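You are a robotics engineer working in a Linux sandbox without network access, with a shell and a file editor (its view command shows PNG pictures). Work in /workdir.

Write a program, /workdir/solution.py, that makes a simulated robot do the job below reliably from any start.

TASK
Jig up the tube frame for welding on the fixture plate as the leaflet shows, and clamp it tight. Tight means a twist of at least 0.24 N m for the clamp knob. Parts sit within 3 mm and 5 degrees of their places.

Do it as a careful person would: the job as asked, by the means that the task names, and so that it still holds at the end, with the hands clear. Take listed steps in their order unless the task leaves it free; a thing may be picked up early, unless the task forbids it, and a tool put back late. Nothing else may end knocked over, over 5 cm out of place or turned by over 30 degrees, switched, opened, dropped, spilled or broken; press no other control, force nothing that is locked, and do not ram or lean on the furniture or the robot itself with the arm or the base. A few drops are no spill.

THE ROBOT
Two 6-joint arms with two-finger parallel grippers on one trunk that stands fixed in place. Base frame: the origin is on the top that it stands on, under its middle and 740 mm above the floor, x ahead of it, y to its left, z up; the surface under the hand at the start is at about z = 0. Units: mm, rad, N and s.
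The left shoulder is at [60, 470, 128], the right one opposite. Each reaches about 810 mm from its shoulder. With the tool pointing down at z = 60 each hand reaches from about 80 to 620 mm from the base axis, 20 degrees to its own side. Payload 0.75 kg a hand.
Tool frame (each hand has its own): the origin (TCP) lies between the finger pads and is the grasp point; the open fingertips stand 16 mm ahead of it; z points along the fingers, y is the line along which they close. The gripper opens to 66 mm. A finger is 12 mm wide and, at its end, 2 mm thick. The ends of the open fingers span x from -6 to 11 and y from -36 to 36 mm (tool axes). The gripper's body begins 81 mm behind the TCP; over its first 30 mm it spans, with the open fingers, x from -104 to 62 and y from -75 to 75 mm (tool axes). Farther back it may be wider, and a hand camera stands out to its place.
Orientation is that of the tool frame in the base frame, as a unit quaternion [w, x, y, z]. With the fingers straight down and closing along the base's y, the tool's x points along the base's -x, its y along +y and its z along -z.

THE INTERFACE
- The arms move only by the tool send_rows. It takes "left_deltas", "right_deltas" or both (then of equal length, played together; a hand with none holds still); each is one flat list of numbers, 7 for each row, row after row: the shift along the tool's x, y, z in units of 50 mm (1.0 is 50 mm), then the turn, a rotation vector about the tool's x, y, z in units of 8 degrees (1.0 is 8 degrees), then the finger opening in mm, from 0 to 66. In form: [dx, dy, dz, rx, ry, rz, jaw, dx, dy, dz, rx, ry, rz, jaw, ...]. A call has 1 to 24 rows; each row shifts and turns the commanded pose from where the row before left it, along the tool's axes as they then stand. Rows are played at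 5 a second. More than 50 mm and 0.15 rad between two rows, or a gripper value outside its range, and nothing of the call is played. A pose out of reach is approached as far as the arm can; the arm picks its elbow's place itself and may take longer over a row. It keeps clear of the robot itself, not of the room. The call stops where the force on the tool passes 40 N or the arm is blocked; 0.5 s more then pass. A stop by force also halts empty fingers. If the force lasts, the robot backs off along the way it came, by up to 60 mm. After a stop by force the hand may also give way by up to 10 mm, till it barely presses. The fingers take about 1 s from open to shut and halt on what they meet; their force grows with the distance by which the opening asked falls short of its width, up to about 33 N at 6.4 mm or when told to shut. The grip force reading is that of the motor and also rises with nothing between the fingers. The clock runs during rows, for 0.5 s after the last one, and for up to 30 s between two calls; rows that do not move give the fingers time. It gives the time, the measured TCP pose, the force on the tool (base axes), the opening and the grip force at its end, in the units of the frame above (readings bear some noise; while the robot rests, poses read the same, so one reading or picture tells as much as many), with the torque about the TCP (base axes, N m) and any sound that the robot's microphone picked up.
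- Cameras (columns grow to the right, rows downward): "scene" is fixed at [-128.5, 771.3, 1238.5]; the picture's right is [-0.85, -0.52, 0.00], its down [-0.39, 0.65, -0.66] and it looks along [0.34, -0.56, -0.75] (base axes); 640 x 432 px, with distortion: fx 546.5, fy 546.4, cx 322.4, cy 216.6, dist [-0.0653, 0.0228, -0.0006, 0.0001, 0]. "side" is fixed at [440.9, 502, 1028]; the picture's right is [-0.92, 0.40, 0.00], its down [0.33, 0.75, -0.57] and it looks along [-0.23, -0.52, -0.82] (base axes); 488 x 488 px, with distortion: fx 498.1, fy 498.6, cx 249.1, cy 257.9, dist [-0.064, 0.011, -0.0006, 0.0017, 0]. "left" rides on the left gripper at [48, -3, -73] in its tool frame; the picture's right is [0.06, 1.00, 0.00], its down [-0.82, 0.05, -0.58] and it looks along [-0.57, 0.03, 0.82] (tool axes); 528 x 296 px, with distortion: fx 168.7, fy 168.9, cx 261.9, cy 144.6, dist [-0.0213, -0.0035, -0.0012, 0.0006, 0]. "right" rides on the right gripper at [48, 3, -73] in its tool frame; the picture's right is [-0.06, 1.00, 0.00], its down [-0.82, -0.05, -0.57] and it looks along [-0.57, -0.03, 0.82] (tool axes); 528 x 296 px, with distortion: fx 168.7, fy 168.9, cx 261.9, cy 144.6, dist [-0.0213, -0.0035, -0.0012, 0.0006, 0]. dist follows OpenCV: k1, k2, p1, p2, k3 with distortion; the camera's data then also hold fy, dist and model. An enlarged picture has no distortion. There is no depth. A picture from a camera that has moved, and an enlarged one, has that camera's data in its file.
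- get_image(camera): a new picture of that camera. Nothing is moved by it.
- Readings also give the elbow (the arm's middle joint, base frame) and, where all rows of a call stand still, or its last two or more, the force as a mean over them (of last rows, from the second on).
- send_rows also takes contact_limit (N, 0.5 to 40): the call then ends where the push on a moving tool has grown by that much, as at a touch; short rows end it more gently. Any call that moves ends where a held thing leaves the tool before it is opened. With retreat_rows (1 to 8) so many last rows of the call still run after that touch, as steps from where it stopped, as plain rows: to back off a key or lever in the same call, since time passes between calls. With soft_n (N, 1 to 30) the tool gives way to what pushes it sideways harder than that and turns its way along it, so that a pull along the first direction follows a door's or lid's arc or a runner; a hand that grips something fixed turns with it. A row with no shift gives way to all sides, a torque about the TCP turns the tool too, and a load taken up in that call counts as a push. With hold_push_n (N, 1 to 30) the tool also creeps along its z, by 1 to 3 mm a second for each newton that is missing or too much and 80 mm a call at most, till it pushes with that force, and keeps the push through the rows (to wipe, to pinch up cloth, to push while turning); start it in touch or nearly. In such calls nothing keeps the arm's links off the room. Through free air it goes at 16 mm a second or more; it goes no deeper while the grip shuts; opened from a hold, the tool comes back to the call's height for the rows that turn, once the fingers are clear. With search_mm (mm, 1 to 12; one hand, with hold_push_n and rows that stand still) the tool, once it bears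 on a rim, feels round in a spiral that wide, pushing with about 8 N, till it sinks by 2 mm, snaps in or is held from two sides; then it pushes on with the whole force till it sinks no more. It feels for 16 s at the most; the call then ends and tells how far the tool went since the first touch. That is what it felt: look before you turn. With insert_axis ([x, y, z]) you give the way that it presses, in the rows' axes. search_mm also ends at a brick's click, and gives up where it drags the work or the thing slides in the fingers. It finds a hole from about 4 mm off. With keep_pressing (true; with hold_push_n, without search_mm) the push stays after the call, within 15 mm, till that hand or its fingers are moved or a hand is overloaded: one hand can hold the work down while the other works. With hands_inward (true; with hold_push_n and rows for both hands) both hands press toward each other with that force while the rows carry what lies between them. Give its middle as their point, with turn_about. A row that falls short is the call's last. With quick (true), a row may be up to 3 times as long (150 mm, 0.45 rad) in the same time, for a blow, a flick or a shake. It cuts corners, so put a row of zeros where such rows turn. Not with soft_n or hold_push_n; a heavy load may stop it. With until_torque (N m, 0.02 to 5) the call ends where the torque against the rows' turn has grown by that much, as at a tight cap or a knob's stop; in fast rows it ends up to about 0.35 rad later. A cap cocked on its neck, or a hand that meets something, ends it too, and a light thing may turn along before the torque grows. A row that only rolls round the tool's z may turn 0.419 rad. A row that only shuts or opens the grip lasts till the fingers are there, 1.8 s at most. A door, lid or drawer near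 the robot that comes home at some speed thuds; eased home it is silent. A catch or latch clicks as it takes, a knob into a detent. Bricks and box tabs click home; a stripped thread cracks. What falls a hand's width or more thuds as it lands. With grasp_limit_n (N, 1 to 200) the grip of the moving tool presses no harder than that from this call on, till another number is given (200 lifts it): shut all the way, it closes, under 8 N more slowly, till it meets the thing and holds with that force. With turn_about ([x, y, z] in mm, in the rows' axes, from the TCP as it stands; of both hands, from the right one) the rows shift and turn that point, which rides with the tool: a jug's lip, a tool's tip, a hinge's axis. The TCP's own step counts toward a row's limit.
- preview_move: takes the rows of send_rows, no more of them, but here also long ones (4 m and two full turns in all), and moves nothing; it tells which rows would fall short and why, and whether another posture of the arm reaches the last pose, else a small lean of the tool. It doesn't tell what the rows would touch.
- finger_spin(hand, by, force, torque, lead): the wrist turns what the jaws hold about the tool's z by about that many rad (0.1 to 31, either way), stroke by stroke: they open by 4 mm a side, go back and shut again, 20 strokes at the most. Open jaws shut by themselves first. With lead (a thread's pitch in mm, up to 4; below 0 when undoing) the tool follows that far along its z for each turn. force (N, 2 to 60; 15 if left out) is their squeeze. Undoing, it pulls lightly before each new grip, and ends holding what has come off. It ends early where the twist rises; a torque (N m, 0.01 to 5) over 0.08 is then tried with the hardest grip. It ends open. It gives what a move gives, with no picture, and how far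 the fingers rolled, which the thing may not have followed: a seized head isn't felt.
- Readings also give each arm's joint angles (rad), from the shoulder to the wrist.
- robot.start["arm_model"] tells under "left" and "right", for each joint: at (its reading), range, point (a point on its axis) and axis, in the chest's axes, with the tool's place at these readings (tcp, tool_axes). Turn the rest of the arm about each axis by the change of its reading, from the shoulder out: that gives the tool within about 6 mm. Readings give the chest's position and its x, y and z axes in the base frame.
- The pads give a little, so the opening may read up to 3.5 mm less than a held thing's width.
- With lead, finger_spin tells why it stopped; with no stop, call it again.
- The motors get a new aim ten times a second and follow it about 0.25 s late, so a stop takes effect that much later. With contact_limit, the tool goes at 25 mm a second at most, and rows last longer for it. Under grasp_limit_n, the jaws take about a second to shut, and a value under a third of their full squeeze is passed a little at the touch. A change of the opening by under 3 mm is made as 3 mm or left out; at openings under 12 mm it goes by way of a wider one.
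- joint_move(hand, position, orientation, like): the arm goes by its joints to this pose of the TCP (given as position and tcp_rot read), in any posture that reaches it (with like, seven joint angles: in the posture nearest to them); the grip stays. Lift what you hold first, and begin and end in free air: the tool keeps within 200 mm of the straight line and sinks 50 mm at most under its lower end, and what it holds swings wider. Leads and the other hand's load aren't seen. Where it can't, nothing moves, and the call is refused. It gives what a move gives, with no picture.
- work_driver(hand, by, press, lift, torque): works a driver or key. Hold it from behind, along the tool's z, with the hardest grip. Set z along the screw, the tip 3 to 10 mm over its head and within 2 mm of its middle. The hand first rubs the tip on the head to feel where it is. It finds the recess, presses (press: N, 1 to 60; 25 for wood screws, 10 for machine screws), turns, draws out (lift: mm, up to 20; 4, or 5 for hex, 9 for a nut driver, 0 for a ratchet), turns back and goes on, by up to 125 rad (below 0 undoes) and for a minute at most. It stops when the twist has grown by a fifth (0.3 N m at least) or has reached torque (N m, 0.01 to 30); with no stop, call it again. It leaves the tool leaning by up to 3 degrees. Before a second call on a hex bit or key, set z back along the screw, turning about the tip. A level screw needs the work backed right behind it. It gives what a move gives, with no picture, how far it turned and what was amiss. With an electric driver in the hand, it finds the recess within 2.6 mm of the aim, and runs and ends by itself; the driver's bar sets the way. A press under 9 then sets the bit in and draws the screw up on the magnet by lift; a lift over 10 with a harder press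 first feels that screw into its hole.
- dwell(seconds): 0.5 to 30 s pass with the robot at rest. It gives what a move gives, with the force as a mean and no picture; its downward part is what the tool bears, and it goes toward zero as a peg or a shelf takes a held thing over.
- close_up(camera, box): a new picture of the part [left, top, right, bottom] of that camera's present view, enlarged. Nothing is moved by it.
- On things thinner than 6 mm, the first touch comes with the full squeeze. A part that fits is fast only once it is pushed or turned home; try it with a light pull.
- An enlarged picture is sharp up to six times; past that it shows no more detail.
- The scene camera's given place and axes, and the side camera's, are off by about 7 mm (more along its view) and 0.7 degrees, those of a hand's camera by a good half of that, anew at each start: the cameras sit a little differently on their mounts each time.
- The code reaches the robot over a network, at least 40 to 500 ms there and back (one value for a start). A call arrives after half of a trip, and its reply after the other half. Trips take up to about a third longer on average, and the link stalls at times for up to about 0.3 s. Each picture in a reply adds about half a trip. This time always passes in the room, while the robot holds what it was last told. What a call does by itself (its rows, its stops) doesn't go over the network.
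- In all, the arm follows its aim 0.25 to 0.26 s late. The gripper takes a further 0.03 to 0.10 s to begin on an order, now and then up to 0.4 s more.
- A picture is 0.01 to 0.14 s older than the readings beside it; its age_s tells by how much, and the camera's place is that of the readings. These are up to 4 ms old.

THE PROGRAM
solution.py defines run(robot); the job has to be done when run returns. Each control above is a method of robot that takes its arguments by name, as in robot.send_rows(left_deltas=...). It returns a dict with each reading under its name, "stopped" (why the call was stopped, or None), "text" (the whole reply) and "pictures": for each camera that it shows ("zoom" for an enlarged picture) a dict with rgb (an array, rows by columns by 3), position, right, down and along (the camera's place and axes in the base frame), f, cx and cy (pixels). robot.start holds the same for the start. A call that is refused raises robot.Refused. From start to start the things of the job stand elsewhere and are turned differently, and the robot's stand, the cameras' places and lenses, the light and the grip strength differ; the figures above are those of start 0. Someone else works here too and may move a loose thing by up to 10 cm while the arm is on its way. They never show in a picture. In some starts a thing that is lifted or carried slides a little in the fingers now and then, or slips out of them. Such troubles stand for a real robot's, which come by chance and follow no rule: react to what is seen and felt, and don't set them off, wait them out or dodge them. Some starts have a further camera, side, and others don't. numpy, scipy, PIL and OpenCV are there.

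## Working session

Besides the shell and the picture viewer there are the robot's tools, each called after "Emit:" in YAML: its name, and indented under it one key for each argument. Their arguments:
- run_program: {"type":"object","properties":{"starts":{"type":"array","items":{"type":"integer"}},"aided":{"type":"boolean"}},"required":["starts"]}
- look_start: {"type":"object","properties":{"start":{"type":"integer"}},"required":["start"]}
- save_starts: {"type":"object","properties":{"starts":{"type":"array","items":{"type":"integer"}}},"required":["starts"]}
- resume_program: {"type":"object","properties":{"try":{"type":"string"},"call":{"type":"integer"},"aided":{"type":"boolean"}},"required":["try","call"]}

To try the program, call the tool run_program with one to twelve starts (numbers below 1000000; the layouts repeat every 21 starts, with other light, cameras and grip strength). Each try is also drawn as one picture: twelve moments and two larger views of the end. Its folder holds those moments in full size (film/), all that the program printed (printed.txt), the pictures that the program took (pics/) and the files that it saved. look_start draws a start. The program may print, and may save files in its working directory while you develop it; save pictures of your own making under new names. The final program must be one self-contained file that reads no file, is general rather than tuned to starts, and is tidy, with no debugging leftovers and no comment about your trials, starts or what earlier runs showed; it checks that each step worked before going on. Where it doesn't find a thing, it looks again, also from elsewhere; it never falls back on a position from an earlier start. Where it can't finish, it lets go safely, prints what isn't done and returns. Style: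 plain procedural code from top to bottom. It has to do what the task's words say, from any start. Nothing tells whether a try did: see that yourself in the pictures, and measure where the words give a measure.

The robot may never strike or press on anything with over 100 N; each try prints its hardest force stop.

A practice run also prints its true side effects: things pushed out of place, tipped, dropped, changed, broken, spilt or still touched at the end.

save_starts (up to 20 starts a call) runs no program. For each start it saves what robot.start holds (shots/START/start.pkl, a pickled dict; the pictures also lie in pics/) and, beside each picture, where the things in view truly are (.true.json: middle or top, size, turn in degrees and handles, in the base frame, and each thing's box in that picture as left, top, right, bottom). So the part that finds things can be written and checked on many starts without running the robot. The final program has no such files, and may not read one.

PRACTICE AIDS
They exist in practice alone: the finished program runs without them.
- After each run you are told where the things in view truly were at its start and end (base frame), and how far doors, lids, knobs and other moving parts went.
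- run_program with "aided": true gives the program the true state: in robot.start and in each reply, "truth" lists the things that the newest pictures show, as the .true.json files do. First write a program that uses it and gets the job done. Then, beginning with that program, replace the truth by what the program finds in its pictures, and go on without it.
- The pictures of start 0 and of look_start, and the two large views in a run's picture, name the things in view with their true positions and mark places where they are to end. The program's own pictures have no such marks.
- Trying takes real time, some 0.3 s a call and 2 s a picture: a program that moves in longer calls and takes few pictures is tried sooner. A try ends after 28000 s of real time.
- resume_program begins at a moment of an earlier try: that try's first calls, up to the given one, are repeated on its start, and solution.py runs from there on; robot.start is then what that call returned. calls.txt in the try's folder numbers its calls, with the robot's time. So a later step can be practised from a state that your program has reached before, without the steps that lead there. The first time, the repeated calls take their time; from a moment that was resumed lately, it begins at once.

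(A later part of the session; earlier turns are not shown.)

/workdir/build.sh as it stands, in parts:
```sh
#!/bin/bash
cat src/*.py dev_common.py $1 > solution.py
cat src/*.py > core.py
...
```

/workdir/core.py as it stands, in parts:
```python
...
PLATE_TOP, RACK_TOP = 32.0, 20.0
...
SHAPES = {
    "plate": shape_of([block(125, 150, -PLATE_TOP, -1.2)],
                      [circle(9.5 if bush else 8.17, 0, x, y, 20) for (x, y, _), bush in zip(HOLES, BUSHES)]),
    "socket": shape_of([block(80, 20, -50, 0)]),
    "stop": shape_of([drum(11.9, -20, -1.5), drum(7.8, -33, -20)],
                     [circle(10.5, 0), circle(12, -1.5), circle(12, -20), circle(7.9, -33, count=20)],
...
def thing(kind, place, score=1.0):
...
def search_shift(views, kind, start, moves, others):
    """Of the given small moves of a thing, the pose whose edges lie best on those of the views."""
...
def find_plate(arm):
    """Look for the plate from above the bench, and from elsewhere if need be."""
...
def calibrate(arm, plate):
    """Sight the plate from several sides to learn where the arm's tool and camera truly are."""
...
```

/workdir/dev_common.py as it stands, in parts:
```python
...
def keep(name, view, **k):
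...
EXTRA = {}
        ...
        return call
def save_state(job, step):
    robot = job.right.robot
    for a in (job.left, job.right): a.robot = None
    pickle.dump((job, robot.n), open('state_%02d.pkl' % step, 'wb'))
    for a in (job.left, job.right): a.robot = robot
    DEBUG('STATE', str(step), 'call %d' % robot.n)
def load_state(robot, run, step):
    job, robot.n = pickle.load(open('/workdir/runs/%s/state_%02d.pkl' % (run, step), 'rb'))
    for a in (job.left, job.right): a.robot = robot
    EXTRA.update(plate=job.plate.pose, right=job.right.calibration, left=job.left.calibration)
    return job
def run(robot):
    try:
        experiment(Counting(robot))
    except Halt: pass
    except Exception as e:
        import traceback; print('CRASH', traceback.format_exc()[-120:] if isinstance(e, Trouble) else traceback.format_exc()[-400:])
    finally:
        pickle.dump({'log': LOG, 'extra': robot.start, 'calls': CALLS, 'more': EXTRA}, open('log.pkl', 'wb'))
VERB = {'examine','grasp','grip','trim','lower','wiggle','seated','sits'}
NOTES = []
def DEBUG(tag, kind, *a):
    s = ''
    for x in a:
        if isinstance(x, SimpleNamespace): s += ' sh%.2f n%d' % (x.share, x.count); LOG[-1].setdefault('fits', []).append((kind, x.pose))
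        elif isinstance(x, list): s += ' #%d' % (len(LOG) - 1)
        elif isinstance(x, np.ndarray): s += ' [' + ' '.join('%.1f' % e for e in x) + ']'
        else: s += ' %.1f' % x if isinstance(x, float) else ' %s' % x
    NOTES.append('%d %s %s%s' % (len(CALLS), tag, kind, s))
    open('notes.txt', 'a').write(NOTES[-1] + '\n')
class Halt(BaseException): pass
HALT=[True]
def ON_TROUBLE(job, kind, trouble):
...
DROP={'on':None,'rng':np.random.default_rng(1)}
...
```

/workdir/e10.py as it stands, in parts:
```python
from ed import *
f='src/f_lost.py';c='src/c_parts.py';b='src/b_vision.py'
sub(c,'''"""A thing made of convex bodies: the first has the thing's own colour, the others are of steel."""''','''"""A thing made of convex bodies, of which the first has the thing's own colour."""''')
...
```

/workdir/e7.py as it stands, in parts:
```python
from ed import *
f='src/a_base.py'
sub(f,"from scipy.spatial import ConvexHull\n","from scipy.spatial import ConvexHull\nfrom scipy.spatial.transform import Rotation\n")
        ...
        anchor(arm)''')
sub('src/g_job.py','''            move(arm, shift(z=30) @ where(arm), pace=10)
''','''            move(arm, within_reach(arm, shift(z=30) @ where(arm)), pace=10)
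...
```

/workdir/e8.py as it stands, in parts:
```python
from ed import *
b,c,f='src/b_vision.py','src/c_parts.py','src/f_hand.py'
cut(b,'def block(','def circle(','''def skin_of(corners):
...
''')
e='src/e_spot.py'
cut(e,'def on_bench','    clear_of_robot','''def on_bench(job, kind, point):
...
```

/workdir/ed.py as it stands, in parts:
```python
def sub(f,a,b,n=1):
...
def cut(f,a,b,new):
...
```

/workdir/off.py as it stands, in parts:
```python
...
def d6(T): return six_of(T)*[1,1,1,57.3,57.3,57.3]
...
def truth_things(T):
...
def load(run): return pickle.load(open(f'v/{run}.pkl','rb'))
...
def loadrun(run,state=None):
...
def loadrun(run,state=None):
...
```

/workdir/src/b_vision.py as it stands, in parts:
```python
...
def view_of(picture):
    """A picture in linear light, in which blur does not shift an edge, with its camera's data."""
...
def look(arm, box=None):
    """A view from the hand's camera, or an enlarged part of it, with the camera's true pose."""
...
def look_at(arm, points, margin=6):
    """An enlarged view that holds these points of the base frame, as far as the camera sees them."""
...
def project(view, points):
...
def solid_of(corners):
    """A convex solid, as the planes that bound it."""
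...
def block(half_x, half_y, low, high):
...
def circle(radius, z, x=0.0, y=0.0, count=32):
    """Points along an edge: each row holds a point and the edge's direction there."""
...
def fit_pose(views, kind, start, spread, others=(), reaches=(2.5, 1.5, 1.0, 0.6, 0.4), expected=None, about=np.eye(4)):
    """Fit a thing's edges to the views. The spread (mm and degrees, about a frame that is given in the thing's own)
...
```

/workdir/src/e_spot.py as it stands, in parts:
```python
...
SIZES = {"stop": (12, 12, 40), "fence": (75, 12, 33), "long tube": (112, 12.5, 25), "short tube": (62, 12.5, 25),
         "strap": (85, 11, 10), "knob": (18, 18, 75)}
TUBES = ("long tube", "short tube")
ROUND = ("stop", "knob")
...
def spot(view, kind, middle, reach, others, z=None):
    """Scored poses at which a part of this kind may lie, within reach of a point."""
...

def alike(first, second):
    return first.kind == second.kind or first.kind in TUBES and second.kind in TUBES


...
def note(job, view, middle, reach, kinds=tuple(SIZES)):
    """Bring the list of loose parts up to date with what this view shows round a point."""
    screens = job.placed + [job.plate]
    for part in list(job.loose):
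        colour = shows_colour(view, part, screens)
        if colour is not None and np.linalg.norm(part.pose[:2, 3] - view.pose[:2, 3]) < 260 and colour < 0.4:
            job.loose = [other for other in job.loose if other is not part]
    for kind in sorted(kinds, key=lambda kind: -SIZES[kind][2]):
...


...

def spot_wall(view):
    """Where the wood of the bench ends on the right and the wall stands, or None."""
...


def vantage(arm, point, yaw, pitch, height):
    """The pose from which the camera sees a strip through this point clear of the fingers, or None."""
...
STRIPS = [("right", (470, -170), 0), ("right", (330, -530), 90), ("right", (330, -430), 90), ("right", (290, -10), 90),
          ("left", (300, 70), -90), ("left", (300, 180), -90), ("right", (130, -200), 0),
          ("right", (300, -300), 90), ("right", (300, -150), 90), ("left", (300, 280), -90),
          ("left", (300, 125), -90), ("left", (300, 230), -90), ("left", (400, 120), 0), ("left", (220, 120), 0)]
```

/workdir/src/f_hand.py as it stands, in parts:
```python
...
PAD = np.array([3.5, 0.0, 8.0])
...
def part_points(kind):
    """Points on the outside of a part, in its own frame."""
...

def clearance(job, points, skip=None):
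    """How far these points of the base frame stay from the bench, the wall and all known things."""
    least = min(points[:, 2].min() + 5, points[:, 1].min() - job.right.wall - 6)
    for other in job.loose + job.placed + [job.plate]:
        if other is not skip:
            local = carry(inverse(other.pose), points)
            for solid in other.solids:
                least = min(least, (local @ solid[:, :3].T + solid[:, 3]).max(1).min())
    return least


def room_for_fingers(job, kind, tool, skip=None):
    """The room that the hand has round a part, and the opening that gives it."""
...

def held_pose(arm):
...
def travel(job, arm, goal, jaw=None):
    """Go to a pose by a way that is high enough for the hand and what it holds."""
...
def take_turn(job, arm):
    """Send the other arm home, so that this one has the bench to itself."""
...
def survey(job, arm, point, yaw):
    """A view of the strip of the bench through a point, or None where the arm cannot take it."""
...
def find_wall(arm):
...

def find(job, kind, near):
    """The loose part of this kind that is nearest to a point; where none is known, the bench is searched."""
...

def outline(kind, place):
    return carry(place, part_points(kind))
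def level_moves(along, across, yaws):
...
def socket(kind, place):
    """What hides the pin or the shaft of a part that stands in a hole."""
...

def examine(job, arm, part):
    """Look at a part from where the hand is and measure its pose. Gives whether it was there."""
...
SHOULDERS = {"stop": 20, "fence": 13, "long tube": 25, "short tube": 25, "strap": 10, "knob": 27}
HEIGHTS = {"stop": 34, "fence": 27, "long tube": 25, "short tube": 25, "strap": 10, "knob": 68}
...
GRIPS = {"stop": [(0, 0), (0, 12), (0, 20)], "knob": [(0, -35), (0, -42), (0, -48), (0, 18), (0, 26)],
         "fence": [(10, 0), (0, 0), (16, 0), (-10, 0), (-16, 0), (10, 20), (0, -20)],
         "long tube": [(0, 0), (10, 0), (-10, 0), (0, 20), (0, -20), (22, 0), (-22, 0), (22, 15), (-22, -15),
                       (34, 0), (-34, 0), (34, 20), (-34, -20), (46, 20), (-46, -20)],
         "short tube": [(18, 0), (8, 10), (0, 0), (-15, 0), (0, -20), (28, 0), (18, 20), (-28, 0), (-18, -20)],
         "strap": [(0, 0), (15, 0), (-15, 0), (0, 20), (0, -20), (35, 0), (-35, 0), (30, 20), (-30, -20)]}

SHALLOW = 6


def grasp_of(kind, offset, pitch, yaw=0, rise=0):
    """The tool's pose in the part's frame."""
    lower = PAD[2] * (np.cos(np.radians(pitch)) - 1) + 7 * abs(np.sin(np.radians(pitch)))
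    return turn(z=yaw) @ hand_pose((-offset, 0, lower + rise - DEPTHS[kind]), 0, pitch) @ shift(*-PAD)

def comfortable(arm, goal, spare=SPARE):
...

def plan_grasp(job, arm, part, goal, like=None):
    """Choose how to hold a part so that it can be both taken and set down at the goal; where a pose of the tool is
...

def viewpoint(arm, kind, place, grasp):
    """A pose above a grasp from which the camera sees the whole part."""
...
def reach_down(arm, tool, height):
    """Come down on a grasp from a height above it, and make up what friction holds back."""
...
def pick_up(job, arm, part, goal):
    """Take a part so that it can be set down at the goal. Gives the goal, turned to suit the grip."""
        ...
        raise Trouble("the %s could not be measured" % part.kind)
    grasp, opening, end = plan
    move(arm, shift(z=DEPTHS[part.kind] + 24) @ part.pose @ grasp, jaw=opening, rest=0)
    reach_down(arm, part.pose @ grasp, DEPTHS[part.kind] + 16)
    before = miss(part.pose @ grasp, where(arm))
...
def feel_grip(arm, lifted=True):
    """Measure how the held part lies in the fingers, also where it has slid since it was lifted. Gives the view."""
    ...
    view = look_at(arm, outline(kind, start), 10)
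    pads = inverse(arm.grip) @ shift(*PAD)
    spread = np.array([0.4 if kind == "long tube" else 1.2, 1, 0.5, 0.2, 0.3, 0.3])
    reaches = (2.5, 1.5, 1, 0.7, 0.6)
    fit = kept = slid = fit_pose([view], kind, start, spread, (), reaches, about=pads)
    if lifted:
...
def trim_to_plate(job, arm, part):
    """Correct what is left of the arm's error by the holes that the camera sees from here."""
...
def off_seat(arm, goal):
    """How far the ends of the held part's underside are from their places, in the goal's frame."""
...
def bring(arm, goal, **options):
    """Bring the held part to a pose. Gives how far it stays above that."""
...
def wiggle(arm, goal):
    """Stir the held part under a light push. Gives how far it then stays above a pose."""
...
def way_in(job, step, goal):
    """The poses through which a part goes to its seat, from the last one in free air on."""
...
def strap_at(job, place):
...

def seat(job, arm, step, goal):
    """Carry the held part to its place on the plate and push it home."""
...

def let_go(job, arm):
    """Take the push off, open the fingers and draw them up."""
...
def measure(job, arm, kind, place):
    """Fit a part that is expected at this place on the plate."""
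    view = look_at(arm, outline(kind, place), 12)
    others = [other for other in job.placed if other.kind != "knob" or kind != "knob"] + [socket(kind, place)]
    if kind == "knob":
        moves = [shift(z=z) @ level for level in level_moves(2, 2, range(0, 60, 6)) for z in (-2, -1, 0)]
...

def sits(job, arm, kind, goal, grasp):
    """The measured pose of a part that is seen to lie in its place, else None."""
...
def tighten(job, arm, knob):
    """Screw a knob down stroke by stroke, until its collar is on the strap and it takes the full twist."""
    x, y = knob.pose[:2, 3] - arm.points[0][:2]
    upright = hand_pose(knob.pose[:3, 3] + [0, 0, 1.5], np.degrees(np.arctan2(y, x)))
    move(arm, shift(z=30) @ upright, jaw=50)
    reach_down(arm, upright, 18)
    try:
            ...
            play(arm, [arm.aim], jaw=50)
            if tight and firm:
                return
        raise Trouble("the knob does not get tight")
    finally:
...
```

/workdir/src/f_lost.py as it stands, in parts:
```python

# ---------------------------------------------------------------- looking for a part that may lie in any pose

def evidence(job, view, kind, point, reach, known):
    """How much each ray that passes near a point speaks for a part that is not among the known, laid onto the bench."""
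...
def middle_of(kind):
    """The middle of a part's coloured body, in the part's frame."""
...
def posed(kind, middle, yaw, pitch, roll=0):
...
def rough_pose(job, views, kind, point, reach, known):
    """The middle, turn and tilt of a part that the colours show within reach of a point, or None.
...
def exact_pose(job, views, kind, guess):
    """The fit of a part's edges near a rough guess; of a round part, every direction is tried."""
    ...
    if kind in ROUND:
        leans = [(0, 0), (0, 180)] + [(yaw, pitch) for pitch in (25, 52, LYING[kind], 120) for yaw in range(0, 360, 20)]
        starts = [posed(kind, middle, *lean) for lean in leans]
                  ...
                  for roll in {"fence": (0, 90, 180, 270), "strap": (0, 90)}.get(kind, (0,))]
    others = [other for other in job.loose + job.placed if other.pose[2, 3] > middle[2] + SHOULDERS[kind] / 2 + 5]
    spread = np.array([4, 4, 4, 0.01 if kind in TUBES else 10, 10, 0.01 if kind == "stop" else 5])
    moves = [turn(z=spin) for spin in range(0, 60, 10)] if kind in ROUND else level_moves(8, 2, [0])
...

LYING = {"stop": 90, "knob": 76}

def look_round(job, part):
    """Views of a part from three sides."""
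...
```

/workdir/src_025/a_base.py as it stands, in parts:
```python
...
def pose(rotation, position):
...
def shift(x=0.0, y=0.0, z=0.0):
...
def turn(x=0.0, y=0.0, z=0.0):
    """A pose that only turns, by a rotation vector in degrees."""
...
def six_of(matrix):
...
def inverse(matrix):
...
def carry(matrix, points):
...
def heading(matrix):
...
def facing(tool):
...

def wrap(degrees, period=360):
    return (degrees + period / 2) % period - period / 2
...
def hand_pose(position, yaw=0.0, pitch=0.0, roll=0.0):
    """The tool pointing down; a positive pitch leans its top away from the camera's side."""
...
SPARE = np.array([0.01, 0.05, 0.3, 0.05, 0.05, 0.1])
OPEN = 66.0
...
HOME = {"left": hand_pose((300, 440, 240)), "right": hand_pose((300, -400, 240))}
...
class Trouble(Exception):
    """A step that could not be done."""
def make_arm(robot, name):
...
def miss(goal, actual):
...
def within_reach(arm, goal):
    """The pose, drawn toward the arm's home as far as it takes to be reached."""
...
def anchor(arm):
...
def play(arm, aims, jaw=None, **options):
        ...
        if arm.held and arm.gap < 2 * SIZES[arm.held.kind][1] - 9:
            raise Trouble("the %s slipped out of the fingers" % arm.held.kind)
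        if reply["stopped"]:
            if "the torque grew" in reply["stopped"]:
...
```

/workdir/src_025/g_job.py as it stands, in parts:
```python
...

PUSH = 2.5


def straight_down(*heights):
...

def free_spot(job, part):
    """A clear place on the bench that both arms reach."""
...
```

```bash
cd /workdir
cat > e11.py <<'E'
from ed import *
a,e,f,l,g='src/a_base.py','src/e_spot.py','src/f_hand.py','src/f_lost.py','src/g_job.py'
sub(a,'''            raise Trouble("the %s slipped out of the fingers" % arm.held.kind)
''','''            part, arm.held = arm.held, None
            part.pose = held_pose(arm)
            raise Trouble("the %s slipped out of the fingers" % part.kind)
''')
sub(a,'def wrap(','''def upright(matrix):
    return matrix[2, 2] > np.cos(np.radians(4))


def wrap(''')
sub(e,'''    screens = job.placed + [job.plate]
''','''    screens = job.placed + [job.plate] + [job.astray] * bool(job.astray)
''')
sub(e,'''def alike(''','''def without(things, part):
    return [other for other in things if other is not part]


def alike(''')
sub(e,'job.loose = [other for other in job.loose if other is not part]','job.loose = without(job.loose, part)')
sub(f,'job.loose = [other for other in job.loose if other is not part]','job.loose = without(job.loose, part)',0)
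sub(f,'''    for other in job.loose + job.placed + [job.plate]:
        if other is not skip:
            local = carry(inverse(other.pose), points)
            for solid in other.solids:
                least = min(least, (local @ solid[:, :3].T + solid[:, 3]).max(1).min())
''','''    for other in without(job.loose + job.placed + job.fixed, skip):
        local = carry(inverse(other.pose), points)
        for solid in other.solids:
            least = min(least, (solid[:, :3] @ local.T + solid[:, 3:]).max(0).min())
''')
cut(f,'def find(job','def outline','''def strips_from(point):
    return sorted(STRIPS, key=lambda strip: np.hypot(*(strip[1] - point[:2])))


def find(job, kind, near):
    """The laid out part of this kind that is nearest to a point, or None; where none is known, the bench is searched."""
    for name, point, yaw in [(None, None, None)] + strips_from(near):
        view = name and survey(job, getattr(job, name), point, yaw)
        if view:
            note(job, view, np.array(point), 330)
        parts = [part for part in job.loose if part.kind == kind and part.score > 0]
        if parts:
            return min(parts, key=lambda part: np.linalg.norm(part.pose[:2, 3] - near[:2]) - 1000 * min(part.score, 0.8))
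    return None


''')
cut(f,'def examine','# ------','''def close_views(arm, kind, place, wide):
    points = outline(kind, place)
    distances = np.linalg.norm(points - wide.pose[:3, 3], axis=1)
    return [look_at(arm, points[distances < distances.min() + (45 if kind not in ROUND else 90)], 12)] + [wide] * (kind not in ROUND)


def examine(job, arm, part):
    """Look at a part from where the hand is and measure its pose. Gives whether it was there."""
    kind, start, wide = part.kind, part.pose, look(arm)
    if part is job.astray:
        others = standing_over(job, part)
        moves = [inverse(start) @ shift(x, y) @ start for x in range(-4, 5) for y in range(-4, 5)]
        spread = np.array([2, 2, 2, 0.5, 0.5, 0.5])
    else:
        found = spot(wide, kind, start[:3, 3], 25, job.placed + [job.plate], start[2, 3])
        if not found:
            job.loose = without(job.loose, part)
            note(job, wide, start[:3, 3], 160)
            return False
        others, start = without(job.loose, part) + job.placed + [job.plate, socket(kind, start)], found[0].pose
        moves = {"stop": level_moves(6, 6, [0]), "knob": level_moves(11, 11, range(0, 60, 6))}.get(kind) or level_moves(24, 6, range(-2, 3))
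        spread = np.array([3, 3, 0.3, 0.01, 0.01, 0.01 if kind == "stop" else 3])
    views = close_views(arm, kind, start, wide)
    fit = fit_pose(views, kind, search_shift(views, kind, start, moves, others), spread, others)
    DEBUG("examine", kind, fit, views)
    part.pose, part.score = (fit.pose, 1.0) if fit.share > 0.35 else (part.pose, 0.0)
    return part.score > 0


def standing_over(job, part):
    """The things that may hide some of a part, whatever it lies on."""
    top = (part.pose @ middle_of(part.kind))[2, 3] + SHOULDERS[part.kind] / 2
    return [other for other in without(job.loose + job.placed, part) if other.pose[2, 3] > top + 5]


''')
sub(f,'''

SHALLOW = 6
''','''# Further grips for a part that has gone astray, and how much higher a tube may be taken where there is little room.
LEANS = [(0, pitch) for pitch in (-30, 30, -48, 42, 90, -90, 135, -135)]
SHALLOW = 6
''')
sub(f,'''    lower = PAD[2] * (np.cos(np.radians(pitch)) - 1) + 7 * abs(np.sin(np.radians(pitch)))
''','''    cos, sin = np.cos(np.radians(pitch)), np.sin(np.radians(pitch))
    lower = np.sign(cos) * (PAD[2] * (abs(cos) - 1) + 7 * abs(sin))
''')
cut(f,'def plan_grasp','def viewpoint','''def grasps_for(job, part):
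    """The ways to take a part, the best first, each with the tool's turn about the part's z."""
    kind, grips = part.kind, GRIPS[part.kind]
    if kind not in ROUND:
        turns = sorted((0, 180), key=lambda yaw: abs(wrap(heading(part.pose) + yaw - 30)))
    elif upright(part.pose):
        turns = [yaw - heading(part.pose) for yaw in (90, 120, 60, -90, -60, -120, 30, 0, -30, 145, -145)]
    else:
        turns = np.degrees(np.arctan2(part.pose[2, 1], part.pose[2, 0])) + np.array([0, 180])
    if part is job.astray or not upright(part.pose):
        grips = grips + LEANS + [(share * SIZES[kind][0], 0) for share in (0.65, -0.65, 0.85, -0.85) if kind not in ROUND]
    for rise, (offset, pitch), yaw in itertools.product((0, SHALLOW) if kind in TUBES else (0,), grips, turns):
        yield grasp_of(kind, offset, pitch, yaw, rise), yaw


def plan_grasp(job, arm, part, goal, like=None):
    """Choose how to hold a part so that it can be both taken and set down at the goal; where a pose of the tool is
    given, with the tool turned much like that. Gives the grasp, the opening and the goal, turned to suit; or None.
    To get a part that has gone astray back onto the bench, the fingers may wedge it a little off its neighbours."""
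    spare = SPARE if like is None else SPARE / 3
    best, best_room = None, -3 if part is job.astray and goal[2, 3] < PLATE_TOP + 5 else 0.2
    for grasp, yaw in grasps_for(job, part):
        tool = part.pose @ grasp
        if like is not None and np.trace((inverse(like) @ tool)[:3, :3]) < 1 + 2 * np.cos(np.radians(25)):
            continue
        if not comfortable(arm, tool, spare):
            continue
        room, opening = room_for_fingers(job, part.kind, tool, part)
        ends = [goal @ turn(z=end - yaw) for end in range(0, 360, 30 if part.kind in ROUND and upright(goal) else 180)]
        for end in sorted(ends, key=lambda end: abs(facing(end @ grasp) - 0.9 * facing(tool))):
            if room > best_room + 0.3:
                least = min(room, 3 + room_for_fingers(job, part.kind, end @ grasp, part)[0])
                if least > max(best_room + 0.3, min(room, 3) - 0.01) and comfortable(arm, end @ grasp, spare):
                    best, best_room = (grasp, opening, end), least
        if best_room >= 4:
            break
    return best


''')
sub(f,'''    grasp, opening, end = plan
''','''    grasp, opening, end = plan
    job.astray = part
''')
sub(f,'''    pads = inverse(arm.grip) @ shift(*PAD)
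''','''    pads = inverse(arm.grip) @ shift(*PAD)
    others = [socket(kind, start)] * int(not lifted and upright(start))
''')
sub(f,'fit_pose([view], kind, start, spread, (), reaches, about=pads)','fit_pose([view], kind, start, spread, others, reaches, about=pads)')
cut(f,'def seat','def let_go','''def line_up(job, arm, step, goal):
    """Hold a part over its place and measure it there against the plate, and a knob's strap as well."""
    bring(arm, shift(z=10) @ way_in(job, step, goal)[0], pace=15)
    trim_to_plate(job, arm, thing(step.kind, held_pose(arm)))
    view = feel_grip(arm)
    if step.kind == "knob":
        strap = strap_at(job, goal)
        fit = fit_pose([view], "strap", strap.pose, np.array([2, 2, 0.1, 0.01, 0.01, 1]), [thing("knob", held_pose(arm))])
        DEBUG("strap", "knob", fit, [view], d6(inverse(strap.pose) @ fit.pose))
        strap.pose = fit.pose


def goes_in(arm, hover, *stages):
    """Lead the held part through the stages of its way in. Gives whether it got to the last."""
    kind = arm.held.kind
    for again in range(3):
        if again:
            bring(arm, shift(z=12) @ hover, pace=15, learn=False)
        bring(arm, hover, pace=5)
        if np.abs(off_seat(arm, hover)[:, :2] * [0.5 if kind in TUBES else 1, 1]).max() < 1.1:
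            break
    return all(bring(arm, stage, pace=4, learn=False) < room or kind != "knob" and wiggle(arm, stage) < room
               for stage, room in zip(stages, [2.5] * (len(stages) - 1) + [PUSH + 2]))


def seat(job, arm, step, goal):
    """Carry the held part to its place on the plate and push it home."""
    travel(job, arm, shift(z=28) @ way_in(job, step, goal)[0] @ inverse(arm.grip))
    for aside in ((0, 0), (0, 0), (0, 0), (0, 1), (0, -1), (1, 0), (-1, 0), (0, 0)):
        try:
            line_up(job, arm, step, goal)
            if goes_in(arm, *[shift(*aside) @ stage for stage in way_in(job, step, goal)]):
                return
        except Trouble:
            if not arm.held:
                raise
            lift_off(arm)
    raise Trouble("the %s does not go into its place" % step.kind)


def lift_off(arm):
    """Draw the hand up out of whatever has stopped it."""
    try:
        move(arm, within_reach(arm, shift(z=HEIGHTS[arm.held.kind] if arm.held else 35) @ where(arm)), pace=10, learn=False)
    finally:
        anchor(arm)


''')
cut(f,'def sits','# ------','''def in_place(kind, place, goal):
    """Whether a measured pose is that of a part in its seat."""
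    off = np.abs(six_of(inverse(goal @ turn(z=(heading(place) - heading(goal)) if kind in ROUND else 0)) @ place))
    level = place[2, 2] > np.cos(np.radians(6)) and (kind in ROUND or abs(wrap(heading(place) - heading(goal), 180)) < 3.5)
    return level and (off[:3] < [4.5 if kind in TUBES else 2.5, 2.3, 4.5 if kind in TUBES else 3]).all()


def sits(job, arm, part, goal):
    """Look whether a part lies in its place, and keep its measured pose."""
    arm.trim = np.eye(4)
    travel(job, arm, viewpoint(arm, part.kind, goal, part.grasp), max(arm.jaw, 44))
    trim_to_plate(job, arm, thing(part.kind, goal))
    fit = measure(job, arm, part.kind, goal)
    part.pose = shift(*fit.pose[:2, 3], goal[2, 3]) @ turn(z=heading(fit.pose))
    return fit.share > 0.35 and in_place(part.kind, fit.pose, goal)


''')
sub(f,'''    others = [other for other in job.placed if other.kind != "knob" or kind != "knob"] + [socket(kind, place)]
''','''    others = [other for other in job.placed if np.linalg.norm(miss(other.pose, place)[:3]) > 10] + [socket(kind, place)]
''')
sub(l,'''    others = [other for other in job.loose + job.placed if other.pose[2, 3] > middle[2] + SHOULDERS[kind] / 2 + 5]
''','''    others = standing_over(job, thing(kind, starts[0]))
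''')
cut(l,'LYING = {',None,'''def look_round(job, kind, guess):
    """Views from three sides of the place where a part is guessed to be."""
    point = guess[:3]
    arm, views = job.right if point[1] < 50 else job.left, []
    take_turn(job, arm)
    arm.trim = np.eye(4)
    yaws = [0] * (kind in ROUND) + [wrap(guess[3] + 60, 180) + 30 - back for back in (0, 180)] + [0, 90, -90]
    for yaw, (pitch, aside) in itertools.product(yaws, ((22, 0), (-15, 70), (-15, -70), (5, 90), (5, -90), (0, 0))):
        goal = vantage(arm, carry(shift(*point) @ turn(z=yaw), [0, aside, 0]), yaw, pitch, max(225 - point[2], 170))
        if goal is not None and len(views) < 3 and abs(yaw) < 150 and all(
                np.linalg.norm(miss(goal @ arm.mount, view.pose)[:3]) > 75 for view in views):
            travel(job, arm, goal, OPEN)
            views.append(look_at(arm, point + (SIZES[kind][0] + 50) * circle(1, 0, count=8)[:, :3]))
    return views


def pin_down(job, kind, guess, known):
    """The part that closer looks find near a guess, or None."""
    for _ in range(2):
        views, point = look_round(job, kind, guess), guess[:3]
        guess = rough_pose(job, views, kind, point, 50 + SIZES[kind][0] / 2, known) if len(views) > 1 else None
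        if guess is None:
            return None
        if np.linalg.norm(guess[:2] - point[:2]) < 25:
            break
    fit = exact_pose(job, views, kind, guess)
    place = fit.pose @ middle_of(kind)
    DEBUG("pin", kind, fit, views, place[:3, 3], place[2, :3] * 57, heading(place))
    if kind == "strap" and place[2, 2] < 0:
        place = place @ turn(x=180)
    if upright(place) and abs(place[2, 0]) * SIZES[kind][0] < 3:
        place = shift(*place[:3, 3]) @ turn(z=heading(place))
    return thing(kind, place @ inverse(middle_of(kind))) if fit.share > 0.5 and fit.count > 90 else None


def hunt(job, kind, near):
    """Seek a part that may lie anywhere and anyhow, first round the point where it was last."""
    job.loose = [other for other in without(job.loose, job.astray) if other.score > 0 or other.kind != kind]
    name, across = ("right", 90) if near[1] < 50 else ("left", -90)
    mistaken = []
    for name, point, yaw in [(name, near[:2], 0), (name, near[:2], across)] + strips_from(near):
        view = survey(job, getattr(job, name), point, yaw)
        for _ in range(3 if view else 0):
            guess = rough_pose(job, [view], kind, np.r_[point, 30], 300, job.loose + job.placed + mistaken)
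            if guess is None:
                break
            part = pin_down(job, kind, guess, job.loose + job.placed)
            if part:
                job.astray = part
                note(job, view, np.array(point), 200, TUBES + ("strap",))
                job.loose.append(part)
                return part
            mistaken.append(thing(kind, posed(kind, guess[:3], *guess[3:])))
    raise Trouble("no %s was found" % kind)
''')
sub(l,'def evidence','''# The tilt of a round part that lies on its side, and the height of its coloured body's middle then.
LYING = {"stop": (90, 12), "knob": (76, 17.5)}


def evidence''')
sub(l,'(25, 52, LYING[kind], 120)','(25, 52, LYING[kind][0], 120)')
cut(g,'def free_spot',None,'''def rest_places(job, part):
    """Poses in which a part can be laid on the bench between the arms, the roomiest first."""
    kind = part.kind
    rests = [shift(z=HEIGHTS[kind]) @ turn(z=yaw) for yaw in {"stop": [0], "knob": []}.get(kind, [0, 25, -25])]
    rests += [posed(kind, (0, 0, LYING[kind][1]), yaw, LYING[kind][0]) for yaw in (0, 180, 90, -90) if kind in ROUND]
    points = part_points(kind)
    places = []
    for x, y, rest in itertools.product(range(190, 451, 20), range(-20, 141, 20 if kind in ROUND else 10), rests):
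        room = clearance(job, carry(shift(x, y) @ rest, points) * [1, 1, 0] + [0, 0, 8], part, floor=False)
        if room > 3:
            places.append((0.02 * np.hypot(x - 260, 3 * y) + abs(rest[1, 0]) - min(room, 60 if kind in ROUND else 30), shift(x, y) @ rest))
    return [place for _, place in sorted(places, key=lambda pair: pair[0])]


def lay_down(job, arm, place):
    part = arm.held
    travel(job, arm, shift(z=25) @ place @ inverse(arm.grip))
    bring(arm, shift(z=5) @ place, pace=10)
    bring(arm, shift(z=-3) @ place, pace=4, learn=False)
    part.pose = shift(*miss(held_pose(arm), place)[:2]) @ place
    let_go(job, arm)
    job.loose.append(part)
    job.astray = None if upright(place) else part


def lay_out(job, part, goal):
    """Move a part to a place on the bench from which the right arm can take it to its goal."""
    arms = sorted((job.right, job.left), key=lambda arm: abs(arm.points[0][1] - part.pose[1, 3]))
    tried = []
    for place in rest_places(job, part):
        if len(tried) < 16 and not any(np.abs(miss(place, other) * [1, 1, 1, 99, 99, 99]).max() < 45 for other in tried):
            tried.append(place)
            for arm in arms:
                if plan_grasp(job, arm, part, place) and plan_grasp(job, job.right, thing(part.kind, place), goal, skip=part):
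                    return lay_down(job, arm, pick_up(job, arm, part, place))
    raise Trouble("there is no way to take the " + part.kind)


def put_in_place(job, step):
    """Fetch a part, seat it and see that it sits. A part that has gone astray is dealt with before any other."""
    arm, kind, goal = job.right, step.kind, job.plate.pose @ step.place
    near = job.astray.pose[:3, 3] if job.astray else job.missed if job.missed is not None else goal[:3, 3]
    part = not job.astray and find(job, kind, near) or hunt(job, kind, near)
    job.missed = part.pose[:3, 3]
    if in_place(kind, part.pose, goal):
        job.loose = without(job.loose, part)
        part.grasp = grasp_of(kind, 0, 0, -step.yaw / 2 * 2)
    else:
        for _ in range(3):
            if (kind not in TUBES or upright(part.pose) and part.pose[2, 3] < 31) and plan_grasp(job, arm, part, goal):
                break
            lay_out(job, part, goal)
        end = pick_up(job, arm, part, goal)
        seat(job, arm, step, end)
        part.grasp = inverse(arm.grip)
        DEBUG("seated", kind, d6(inverse(end) @ held_pose(arm)))
        let_go(job, arm)
        if not sits(job, arm, part, end):
            raise Trouble("the %s does not sit" % kind)
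    part.step, job.astray, job.missed = step, None, None
    job.placed.append(part)
''')
E
python3 e11.py
```

```text
(no output)
```

```bash
cd /workdir && cat > e12.py <<'E'
from ed import *
a,e,f,l,g='src/a_base.py','src/e_spot.py','src/f_hand.py','src/f_lost.py','src/g_job.py'
cut(f,'def clearance','def room_for','''def room_among(things, points):
    """How far these points of the base frame stay from some things."""
    least = np.inf
    for other in things:
        local = carry(inverse(other.pose), points)
        least = min(least, *[(solid[:, :3] @ local.T + solid[:, 3:]).max(0).min() for solid in other.solids])
    return least


def clearance(job, points, skip=None):
    """How far these points stay from the bench, the wall and all known things."""
    return min(points[:, 2].min() + 5, points[:, 1].min() - job.right.wall - 6,
               room_among(without(job.loose + job.placed + job.fixed, skip), points))


''')
cut(f,'def find(job','def outline','''def find(job, kind, near):
    """The laid out part of this kind that is nearest to a point, or None. Where some are missing, the bench is searched."""
    wanted = sum(step.kind == kind for step in STEPS) - sum(part.kind == kind for part in job.placed)
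    for name, point, yaw in [(None, None, None)] + strips_from(near):
        view = name and survey(job, getattr(job, name), point, yaw)
        if view:
            note(job, view, np.array(point), 330)
        parts = [part for part in job.loose if part.kind == kind and part.score > 0]
        if len(parts) >= wanted:
            break
    return min(parts, key=lambda part: np.linalg.norm(part.pose[:2, 3] - near[:2]) - 1000 * min(part.score, 0.8), default=None)


''')
sub(f,'''    if part is job.astray:
        others = standing''','''    if part is job.astray or not upright(start):
        others = standing''')
cut(f,'def in_place','# ------','''def in_place(kind, place, goal):
    """Whether a measured pose is that of a part in its seat."""
    off = np.abs(carry(inverse(goal), place[:3, 3]))
    level = place[2, 2] > np.cos(np.radians(6)) and abs(place[2, 0]) * SIZES[kind][0] < 3.5
    square = kind in ROUND or abs(wrap(heading(place) - heading(goal), 180)) < 3.5
    return level and square and (off < ([4.5, 2.3, 4.5] if kind in TUBES else [2.5, 2.3, 3])).all()


def sits(job, arm, part, goal, grasp):
    """Look from above a grasp whether a part lies in its place, and keep its measured pose."""
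    arm.trim = np.eye(4)
    travel(job, arm, viewpoint(arm, part.kind, goal, grasp), max(arm.jaw, 44))
    trim_to_plate(job, arm, thing(part.kind, goal))
    fit = measure(job, arm, part.kind, goal)
    part.pose = shift(*fit.pose[:2, 3], goal[2, 3]) @ turn(z=heading(fit.pose))
    return fit.share > 0.35 and in_place(part.kind, fit.pose, goal)


''')
sub(f,'    move(arm, shift(z=30) @ upright, jaw=50)\n    reach_down(arm, upright, 18)','    travel(job, arm, shift(z=30) @ tool, 50)\n    reach_down(arm, tool, 18)')
sub(f,'    upright = hand_pose(knob','    tool = hand_pose(knob')
sub(l,'''    name, across = (''','''    job.astray = None
    name, across = (''')
cut(g,'def rest_places',None,'''def rest_places(job, part):
    """Poses in which a part can be laid on the bench between the arms, the roomiest first."""
    kind, others, places = part.kind, without(job.loose + job.fixed, part), []
    rests = [shift(z=HEIGHTS[kind]) @ turn(z=yaw) for yaw in {"stop": [0], "knob": []}.get(kind, [0, 25, -25])]
    rests += [posed(kind, (0, 0, LYING[kind][1]), yaw, LYING[kind][0]) for yaw in (0, 180, 90, -90) if kind in ROUND]
    for x, y, rest in itertools.product(range(190, 421, 20), range(-20, 141, 10), rests):
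        room = room_among(others, carry(shift(x, y) @ rest, part_points(kind)) * [1, 1, 0] + [0, 0, 8])
        if room > 4:
            cost = 0.02 * np.hypot(x - 260, 3 * y) + 2 * abs(rest[1, 0]) - min(room, 50 if kind in ROUND else 18)
            places.append((cost, shift(x, y) @ rest))
    unlike = []
    for _, place in sorted(places, key=lambda pair: pair[0]):
        if all(np.abs((place - other)[:3] * [99, 99, 99, 1]).max() > 35 for other in unlike):
            unlike.append(place)
    return unlike[:20]


def lay_down(job, arm, place):
    part = arm.held
    travel(job, arm, shift(z=25) @ place @ inverse(arm.grip))
    bring(arm, shift(z=5) @ place, pace=10)
    bring(arm, shift(z=-3) @ place, pace=4, learn=False)
    part.pose = shift(*miss(held_pose(arm), place)[:2]) @ place
    let_go(job, arm)
    job.loose.append(part)
    job.astray = None


def lay_out(job, part, goal):
    """Move a part to a place on the bench from which the right arm can take it to its goal."""
    later = SimpleNamespace(**{**vars(job), "loose": without(job.loose, part)})
    for place in rest_places(job, part):
        for arm in sorted((job.right, job.left), key=lambda arm: abs(arm.points[0][1] - part.pose[1, 3])):
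            if plan_grasp(job, arm, part, place) and plan_grasp(later, job.right, thing(part.kind, place), goal):
                return lay_down(job, arm, pick_up(job, arm, part, place))
    raise Trouble("there is no way to take the " + part.kind)


def put_aside(job, arm):
    """Lay down what a hand holds: on a free place of the bench, or else on what lies under it."""
    spin = np.degrees(np.arctan2(arm.grip[1, 0], arm.grip[1, 1]))
    for rest, end in itertools.product(rest_places(job, arm.held), (spin, spin + 180)):
        tool = rest @ turn(z=end) @ inverse(arm.grip)
        if comfortable(arm, tool) and room_for_fingers(job, arm.held.kind, tool)[0] > 0:
            return lay_down(job, arm, rest @ turn(z=end))
    try:
        play(arm, steps_to(arm.aim, shift(z=-outline(arm.held.kind, held_pose(arm))[:, 2].min()) @ arm.aim, 5), contact_limit=8)
    finally:
        if arm.held:
            arm.held.pose = held_pose(arm)
            let_go(job, arm)


def free_hands(job):
    """After a mishap, get both hands empty and clear of everything."""
    for arm in (job.right, job.left):
        if not arm.held and arm.jaw < arm.gap - 5:
            play(arm, [arm.aim], jaw=min(OPEN, arm.gap + 10))
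        if where(arm)[2, 3] < 140:
            lift_off(arm)
        anchor(arm)
        if arm.held:
            put_aside(job, arm)


def put_in_place(job, step):
    """Fetch a part, seat it and see that it sits. A part that has gone astray is dealt with before any other."""
    arm, kind, goal = job.right, step.kind, job.plate.pose @ step.place
    near = (job.astray.pose if job.astray else goal)[:3, 3]
    part = not job.astray and find(job, kind, near) or hunt(job, kind, near)
    if in_place(kind, part.pose, goal):
        job.loose = without(job.loose, part)
    else:
        for _ in range(3):
            if (kind not in TUBES or upright(part.pose) and part.pose[2, 3] < 31) and plan_grasp(job, arm, part, goal):
                break
            lay_out(job, part, goal)
        end = pick_up(job, arm, part, goal)
        seat(job, arm, step, end)
        part.pose, grasp = end, inverse(arm.grip)
        DEBUG("seated", kind, d6(inverse(end) @ held_pose(arm)))
        let_go(job, arm)
        if not sits(job, arm, part, end, grasp):
            raise Trouble("the %s does not sit" % kind)
    part.step, part.tight, job.astray = step, False, None
    job.placed.append(part)


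def inspect(job):
    """See that the tubes and straps that lie unclamped on top are still in their places."""
    take_turn(job, job.right)
    kinds = ("strap",) if any(part.kind == "strap" for part in job.placed) else TUBES
    held_by_knobs = [strap_at(job, part.pose) for part in job.placed if part.kind == "knob"]
    for part in [part for part in job.placed if part.kind in kinds and all(part is not strap for strap in held_by_knobs)]:
        goal = job.plate.pose @ part.step.place
        if not sits(job, job.right, part, goal, grasp_of(part.kind, 0, 0, 180 * (abs(heading(goal)) > 135))):
            job.placed, job.astray = without(job.placed, part), part
            raise Trouble("a %s has shifted" % part.kind)
    job.shaken = False


def set_up(job):
    """Calibrate both arms on the plate and take stock of the bench."""
    move(job.left, HOME["left"])
    job.plate = job.plate or find_plate(job.right)
    job.fixed = [job.plate]
    for arm in (job.right, job.left):
        take_turn(job, arm)
        calibrate(arm, job.plate)
        if arm is job.right:
            arm.wall = find_wall(arm)
        for name, point, yaw in STRIPS[:6]:
            view = name == arm.name and survey(job, arm, point, yaw)
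            if view:
                note(job, view, np.array(point), 330)
    job.fixed += rack_under(job.loose)
    job.ready = True


def steps_left(job):
    return [step for step in STEPS if all(part.step is not step for part in job.placed)]


def slack_knobs(job):
    return [part for part in job.placed if part.kind == "knob" and not part.tight]


def work(job):
    """Do all that is left of the job."""
    free_hands(job)
    if not job.ready:
        set_up(job)
    while steps_left(job) or slack_knobs(job):
        if job.shaken and not job.astray:
            inspect(job)
        if slack_knobs(job):
            tighten(job, job.right, slack_knobs(job)[0])
        else:
            put_in_place(job, steps_left(job)[0])


def finish(job):
    """Work on after each mishap; in the end take the hands away and say what is left undone."""
    for _ in range(MISHAPS):
        try:
            work(job)
            break
        except Trouble as trouble:
            print("Mishap: %s." % trouble)
            ON_TROUBLE(job, trouble)
            job.shaken = job.shaken or bool(job.astray)
    for _ in range(3):
        try:
            free_hands(job)
            for arm in (job.right, job.left):
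                travel(job, arm, HOME[arm.name], OPEN)
            break
        except Trouble as trouble:
            print("Mishap while leaving: %s." % trouble)
    undone = ["place a " + step.kind for step in steps_left(job)] + ["tighten a knob" for _ in slack_knobs(job)]
    print("Not done: %s." % ", ".join(undone) if undone else "The frame is jigged up and clamped.")


def new_job(robot):
    return SimpleNamespace(left=make_arm(robot, "left"), right=make_arm(robot, "right"), plate=None,
                           fixed=[], loose=[], placed=[], astray=None, shaken=False, ready=False)
''')
sub(g,'PUSH = 2.5\n','PUSH = 2.5\nMISHAPS = 12\n')
sub(f,'''            if tight and firm:
                return''','''            if tight and firm:
                knob.tight = True
                return''')
sub(e,'def spot_wall','''def rack_under(parts):
    """The rack as an obstacle, taken to reach a little beyond the parts that stand in it; a list of one or none."""
    feet = [carry(part.pose, block(SIZES[part.kind][0] + 8, 22, 0, 1)) * [1, 1, 0] for part in parts if part.kind in ROUND + ("fence",)]
    middle = np.median([foot.mean(0) for foot in feet], axis=0) if feet else 0
    corners = [foot + [0, 0, z] for foot in feet if np.linalg.norm(foot.mean(0) - middle) < 200 for z in (0, RACK_TOP - 5)]
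    return [SimpleNamespace(pose=np.eye(4), solids=[solid_of(np.concatenate(corners))])] if corners else []


def spot_wall''')
d='dev_common.py'
cut(d,'def save_state','def run(','''def save_state(job, step):
    robot = job.right.robot
    for a in (job.left, job.right): a.robot = None
    for p in job.placed: p.number=[s is p.step for s in STEPS].index(True)
    pickle.dump((job, robot.n), open('state_%02d.pkl' % step, 'wb'))
    for a in (job.left, job.right): a.robot = robot
    EXTRA.update(plate=job.plate.pose, right=job.right.calibration, left=job.left.calibration)
    DEBUG('STATE', str(step), 'call %d' % robot.n)
def upgrade(job):
    for t in job.loose+job.placed+[job.plate]: t.solids=SHAPES[t.kind].solids
    if not hasattr(job,'fixed'):
        job.fixed=[job.plate]+rack_under(job.loose);job.astray=None;job.shaken=False;job.ready=True
        for k,p in enumerate(job.placed): p.number=k;p.tight=True
    for p in job.placed: p.step=STEPS[p.number]
def load_state(robot, run, step):
    job, robot.n = pickle.load(open('/workdir/runs/%s/state_%02d.pkl' % (run, step), 'rb'))
    for a in (job.left, job.right): a.robot = robot
    upgrade(job)
    EXTRA.update(plate=job.plate.pose, right=job.right.calibration, left=job.left.calibration)
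    return job
_put=put_in_place;SAVED=set();UNTIL=[99]
def put_in_place(job,step):
    k=[s is step for s in STEPS].index(True);TAG[0]=step.kind
    if k>=UNTIL[0]: print('until');raise Halt
    if k not in SAVED:
        SAVED.add(k);save_state(job,k)
        if k==0 and len(job.loose)!=17: print(len(job.loose),'found')
    _put(job,step)
''')
cut(d,'HALT=[True]','DROP=','''TR=[50]
def ON_TROUBLE(job, trouble):
    DEBUG('FAIL', TAG[0], str(trouble)[:80], 'call %d' % job.right.robot.n)
    if job.ready: save_state(job, TR[0]);TR[0]+=1
    r = job.right.robot.close_up(camera='scene', box=[200, 70, 540, 300]); v = view_of(r['pictures']['zoom']); keep('scene', v, truth=r.get('truth'))

''')
E
python3 e12.py && cat > exp6.py <<'E'
def experiment(robot):
    sc=view_of(robot.start['pictures']['scene']);u=project(sc,[(640,-170,0)])[0]
    keep('leaflet',view_of(robot.close_up(camera='scene',box=[int(u[0]-60),int(u[1]-30),int(u[0]+60),int(u[1]+51)])['pictures']['zoom']))
    finish(new_job(robot))
E
cat > exp7.py <<'E'
def experiment(robot):
    run,k0,*rest=open('/workdir/resume.txt').read().split()
    job=load_state(robot,run,int(k0))
    if rest: UNTIL[0]=int(rest[0])
    todo={int(k) for k in rest[1].split(',')} if len(rest)>1 else set()
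    DROP['rng']=np.random.default_rng(int(rest[2]) if len(rest)>2 else 0)
    def on(arm):
        k=len(job.placed)
        if k in todo: todo.remove(k);return True
    DROP['on']=on
    finish(job)
E
./build.sh exp6.py; ls runs/025_start12; cat an16.py
```

```text
calls.txt
film
film.png
log.pkl
notes.txt
pics
printed.txt
solution.py
from off import *
import core,json,glob
core.DEBUG=lambda *a:None
for s in map(int,sys.argv[1:]):
    D,L,job=loadrun('018_start0',0);o='';job.right.wall=-590
    rng=np.random.default_rng(s);job.plate.pose=shift(300,-200,32)
    for a in (job.left,job.right): a.calibration[:]=0;a.calibration[1:5]=np.radians([.5,.5,2.5,2.5])*rng.normal(size=4)
    job.loose=[]
    for f in glob.glob(f'shots/{s}/**/*.true.json',recursive=True):
        for t in truth_things(json.load(open(f))):
            if all(np.linalg.norm(t.pose[:3,3]-u.pose[:3,3])>5 for u in job.loose): job.loose.append(t)
    out=[]
    for step in STEPS:
        kind=step.kind;goal=job.plate.pose@step.place
        if not [p for p in job.loose if p.kind==kind]: out.append('?');continue
        part=find(job,kind,goal[:3,3]);arm=job.right;p=plan_grasp(job,arm,part,goal);o=''
        if p is None: arm=job.left;g=free_spot(job,part);p=plan_grasp(job,arm,part,g);o='L'
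        if p is None: out.append('NONE'+kind+str(part.pose[:2,3]));continue
        g,op,e=p;f=part.pose;r=room_for_fingers(job,kind,f@g,part)[0]
        pit=np.degrees(np.arcsin(g[2,0]))
        if kind not in ('stop','fence'): out.append(o+kind[0]+'%d'%facing(f@g)+('p%d'%pit if abs(pit)>1 else '')+('(r%.1f)'%r if r<2.4 else ''))
        job.loose=[q for q in job.loose if q is not part];job.placed.append(thing(kind,goal))
    print(s,*out)
```

```bash
cd /workdir && cat > an16.py <<'E'
from off import *
import core,json,glob
core.DEBUG=lambda *a:None
def show(job,arm,part,goal):
    g,op,e=plan_grasp(job,arm,part,goal);f=part.pose;r=room_for_fingers(job,part.kind,f@g,part)[0];pit=np.degrees(np.arcsin(g[2,0]))
    if part.kind not in ('stop','fence') or abs(pit)>1 or r<2.4: out.append(arm.name[0].upper().replace('R','')+part.kind[0]+'%d'%facing(f@g)+('p%d'%pit if abs(pit)>1 else '')+('(r%.1f)'%r if r<2.4 else ''))
    arm.held=part;return goal
def lay(job,arm,place):
    arm.held.pose=place;out[-1]+='>%d,%d,%d'%(*place[:2,3],heading(place))
core.pick_up=show;core.lay_down=lay;core.survey=lambda *a:None
for s in map(int,sys.argv[1:]):
    t0=time.time();D,L,job=loadrun('018_start0',0);o='';job.right.wall=-590;job.astray=None
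    rng=np.random.default_rng(s);job.plate.pose=shift(300,-200,32)
    for a in (job.left,job.right): a.calibration[:]=0;a.calibration[1:5]=np.radians([.5,.5,2.5,2.5])*rng.normal(size=4)
    job.loose=[]
    for f in glob.glob(f'shots/{s}/**/*.true.json',recursive=True):
        for t in truth_things(json.load(open(f))):
            if all(np.linalg.norm(t.pose[:3,3]-u.pose[:3,3])>5 for u in job.loose): job.loose.append(t)
    out=[];job.fixed=[job.plate]+rack_under(job.loose)
    for step in STEPS:
        kind=step.kind;goal=job.plate.pose@step.place
        part=find(job,kind,goal[:3,3]);arm=job.right
        if part is None: out.append('?');continue
        try:
            if plan_grasp(job,arm,part,goal) is None: lay_out(job,part,goal)
            show(job,arm,part,goal)
        except Trouble: out.append('NONE'+kind+str(part.pose[:2,3]))
        job.loose=without(job.loose,part);job.placed.append(thing(kind,goal))
    print(s,*out,'%.0fs'%(time.time()-t0))
E
python3 an16.py 0 1 2 3 4 5 6 7 8 9 > v/o1.txt 2>&1 & python3 an16.py 10 11 12 13 14 15 16 17 18 19 > v/o2.txt 2>&1; wait; cat v/o1.txt v/o2.txt
```

```text
0 s90p12 s90p12 l0 l-2 Ls-3>250,0,0 s0 Ls33>250,0,0 s0 Ls6>250,0,0 s0 s-79p20 s81 k-90p-35 ? 7s
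1 l0 l-3 Ls2p10>250,0,0 s0 Ls-21>250,0,0 s0 Ls-12>250,0,0 s0 s-83p20 s93 k-90p-35 ? 4s
2 l-1p20 l-13 Ls4>250,0,0 s0 Ls-1>250,0,0 s0 Ls2>250,0,0 s0 s-83p20 s83 k-90p-35 ? 6s
3 l1 l-3 Ls3>250,0,0 s0 Ls22>250,0,0 s0 Ls3>250,0,0 s0 s86p-20 s88 k-90p-35 ? 5s
4 s90p12 s90p12 l2 l3 Ls-3>250,0,0 s0 Ls31>250,0,0 s0 Ls8>250,0,0 s0 s-89p20 s82 k-90p-35 ? 5s
5 s90p11 s90p11 l2 l7 Ls-5>250,0,0 s0 Ls3>250,0,0 s0 Ls6>250,0,0 s0 s92p-20 s80 k-90p-35 ? 5s
6 s90p20 s90p20 l-4 l0p-20 Ls-4>250,0,0 s0 Ls-2>250,0,0 s0 Ls1>250,0,0 s0 s-89p20 s101 k-90p-42 ? 6s
7 l1 l-2 Ls-10>250,0,0 s0 Ls-14>250,0,0 s0 Ls4>250,0,0 s0 s-86p20 s82 k-90p-35 ? 5s
8 s89p12 s89p12 l6 l-2 Ls5>250,0,0 s0 Ls-25>250,0,0 s0 Ls-8>250,0,0 s0 s98 s96 k-90p-35 ? 5s
9 s90p12 s90p12 l-4 l4 Ls2>250,0,0 s0 Ls-1>250,0,0 s0 Ls13>250,0,0 s0 s-90 s84 k-90p-35 ? 5s
10 s89p12 l-1 l1 Ls-1>250,0,0 s0 Ls12>250,0,0 s0 Ls4p10>250,0,0 s0 s74 s-84p20 k-90p-35 ? 6s
11 l2 l3 Ls0>250,0,0 s0 Ls-1p10>250,0,0 s0 Ls-1>250,0,0 s0 s-84p20 s90 k-90p-35 ? 4s
12 l5 l-2 Ls4>250,0,0 s0 Ls-12>250,0,0 s0 Ls6>250,0,0 s0 s-84p20 s92 k-90p-35 ? 4s
13 l11 l4 Ls-4>250,0,0 s0 Ls-4>250,0,0 s0 Ls-5>250,0,0 s0 s-77 s95 k-90p-35 ? 4s
14 s90p12 s90p12 l-4 l2 Ls-1>250,0,0 s0 Ls-29>250,0,0 s0 Ls-6>250,0,0 s0 s-80p20 s79 k-90p-35 ? 5s
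15 s90p12 s90p12 l7 l-1 Ls1>250,0,0 s0 Ls26>250,0,0 s0 Ls2>250,0,0 s0 s-81p20 s91 k-90p-35 ? 5s
16 l8 l-1 Ls-6>250,0,0 s0 Ls-19>250,0,0 s0 Ls2>250,0,0 s0 s-86p20 s87 k-90p-35 ? 4s
17 l-2 l-2 Ls3>250,0,0 s0 Ls-13>250,0,0 s0 Ls-22>250,0,0 s0 s90p-20 s95 k-90p-35 ? 4s
18 s90p12 s90p20 l1 l2 Ls6p10>250,0,0 s0 Ls-1>250,0,0 s0 Ls12>250,0,0 s0 s-89p20 s82 k-90p-35 ? 4s
19 l0 l6 Ls-8>250,0,0 s0 Ls26>250,0,0 s0 Ls4>250,0,0 s0 s-87p20 s90 k-90p-35 ? 5s
```

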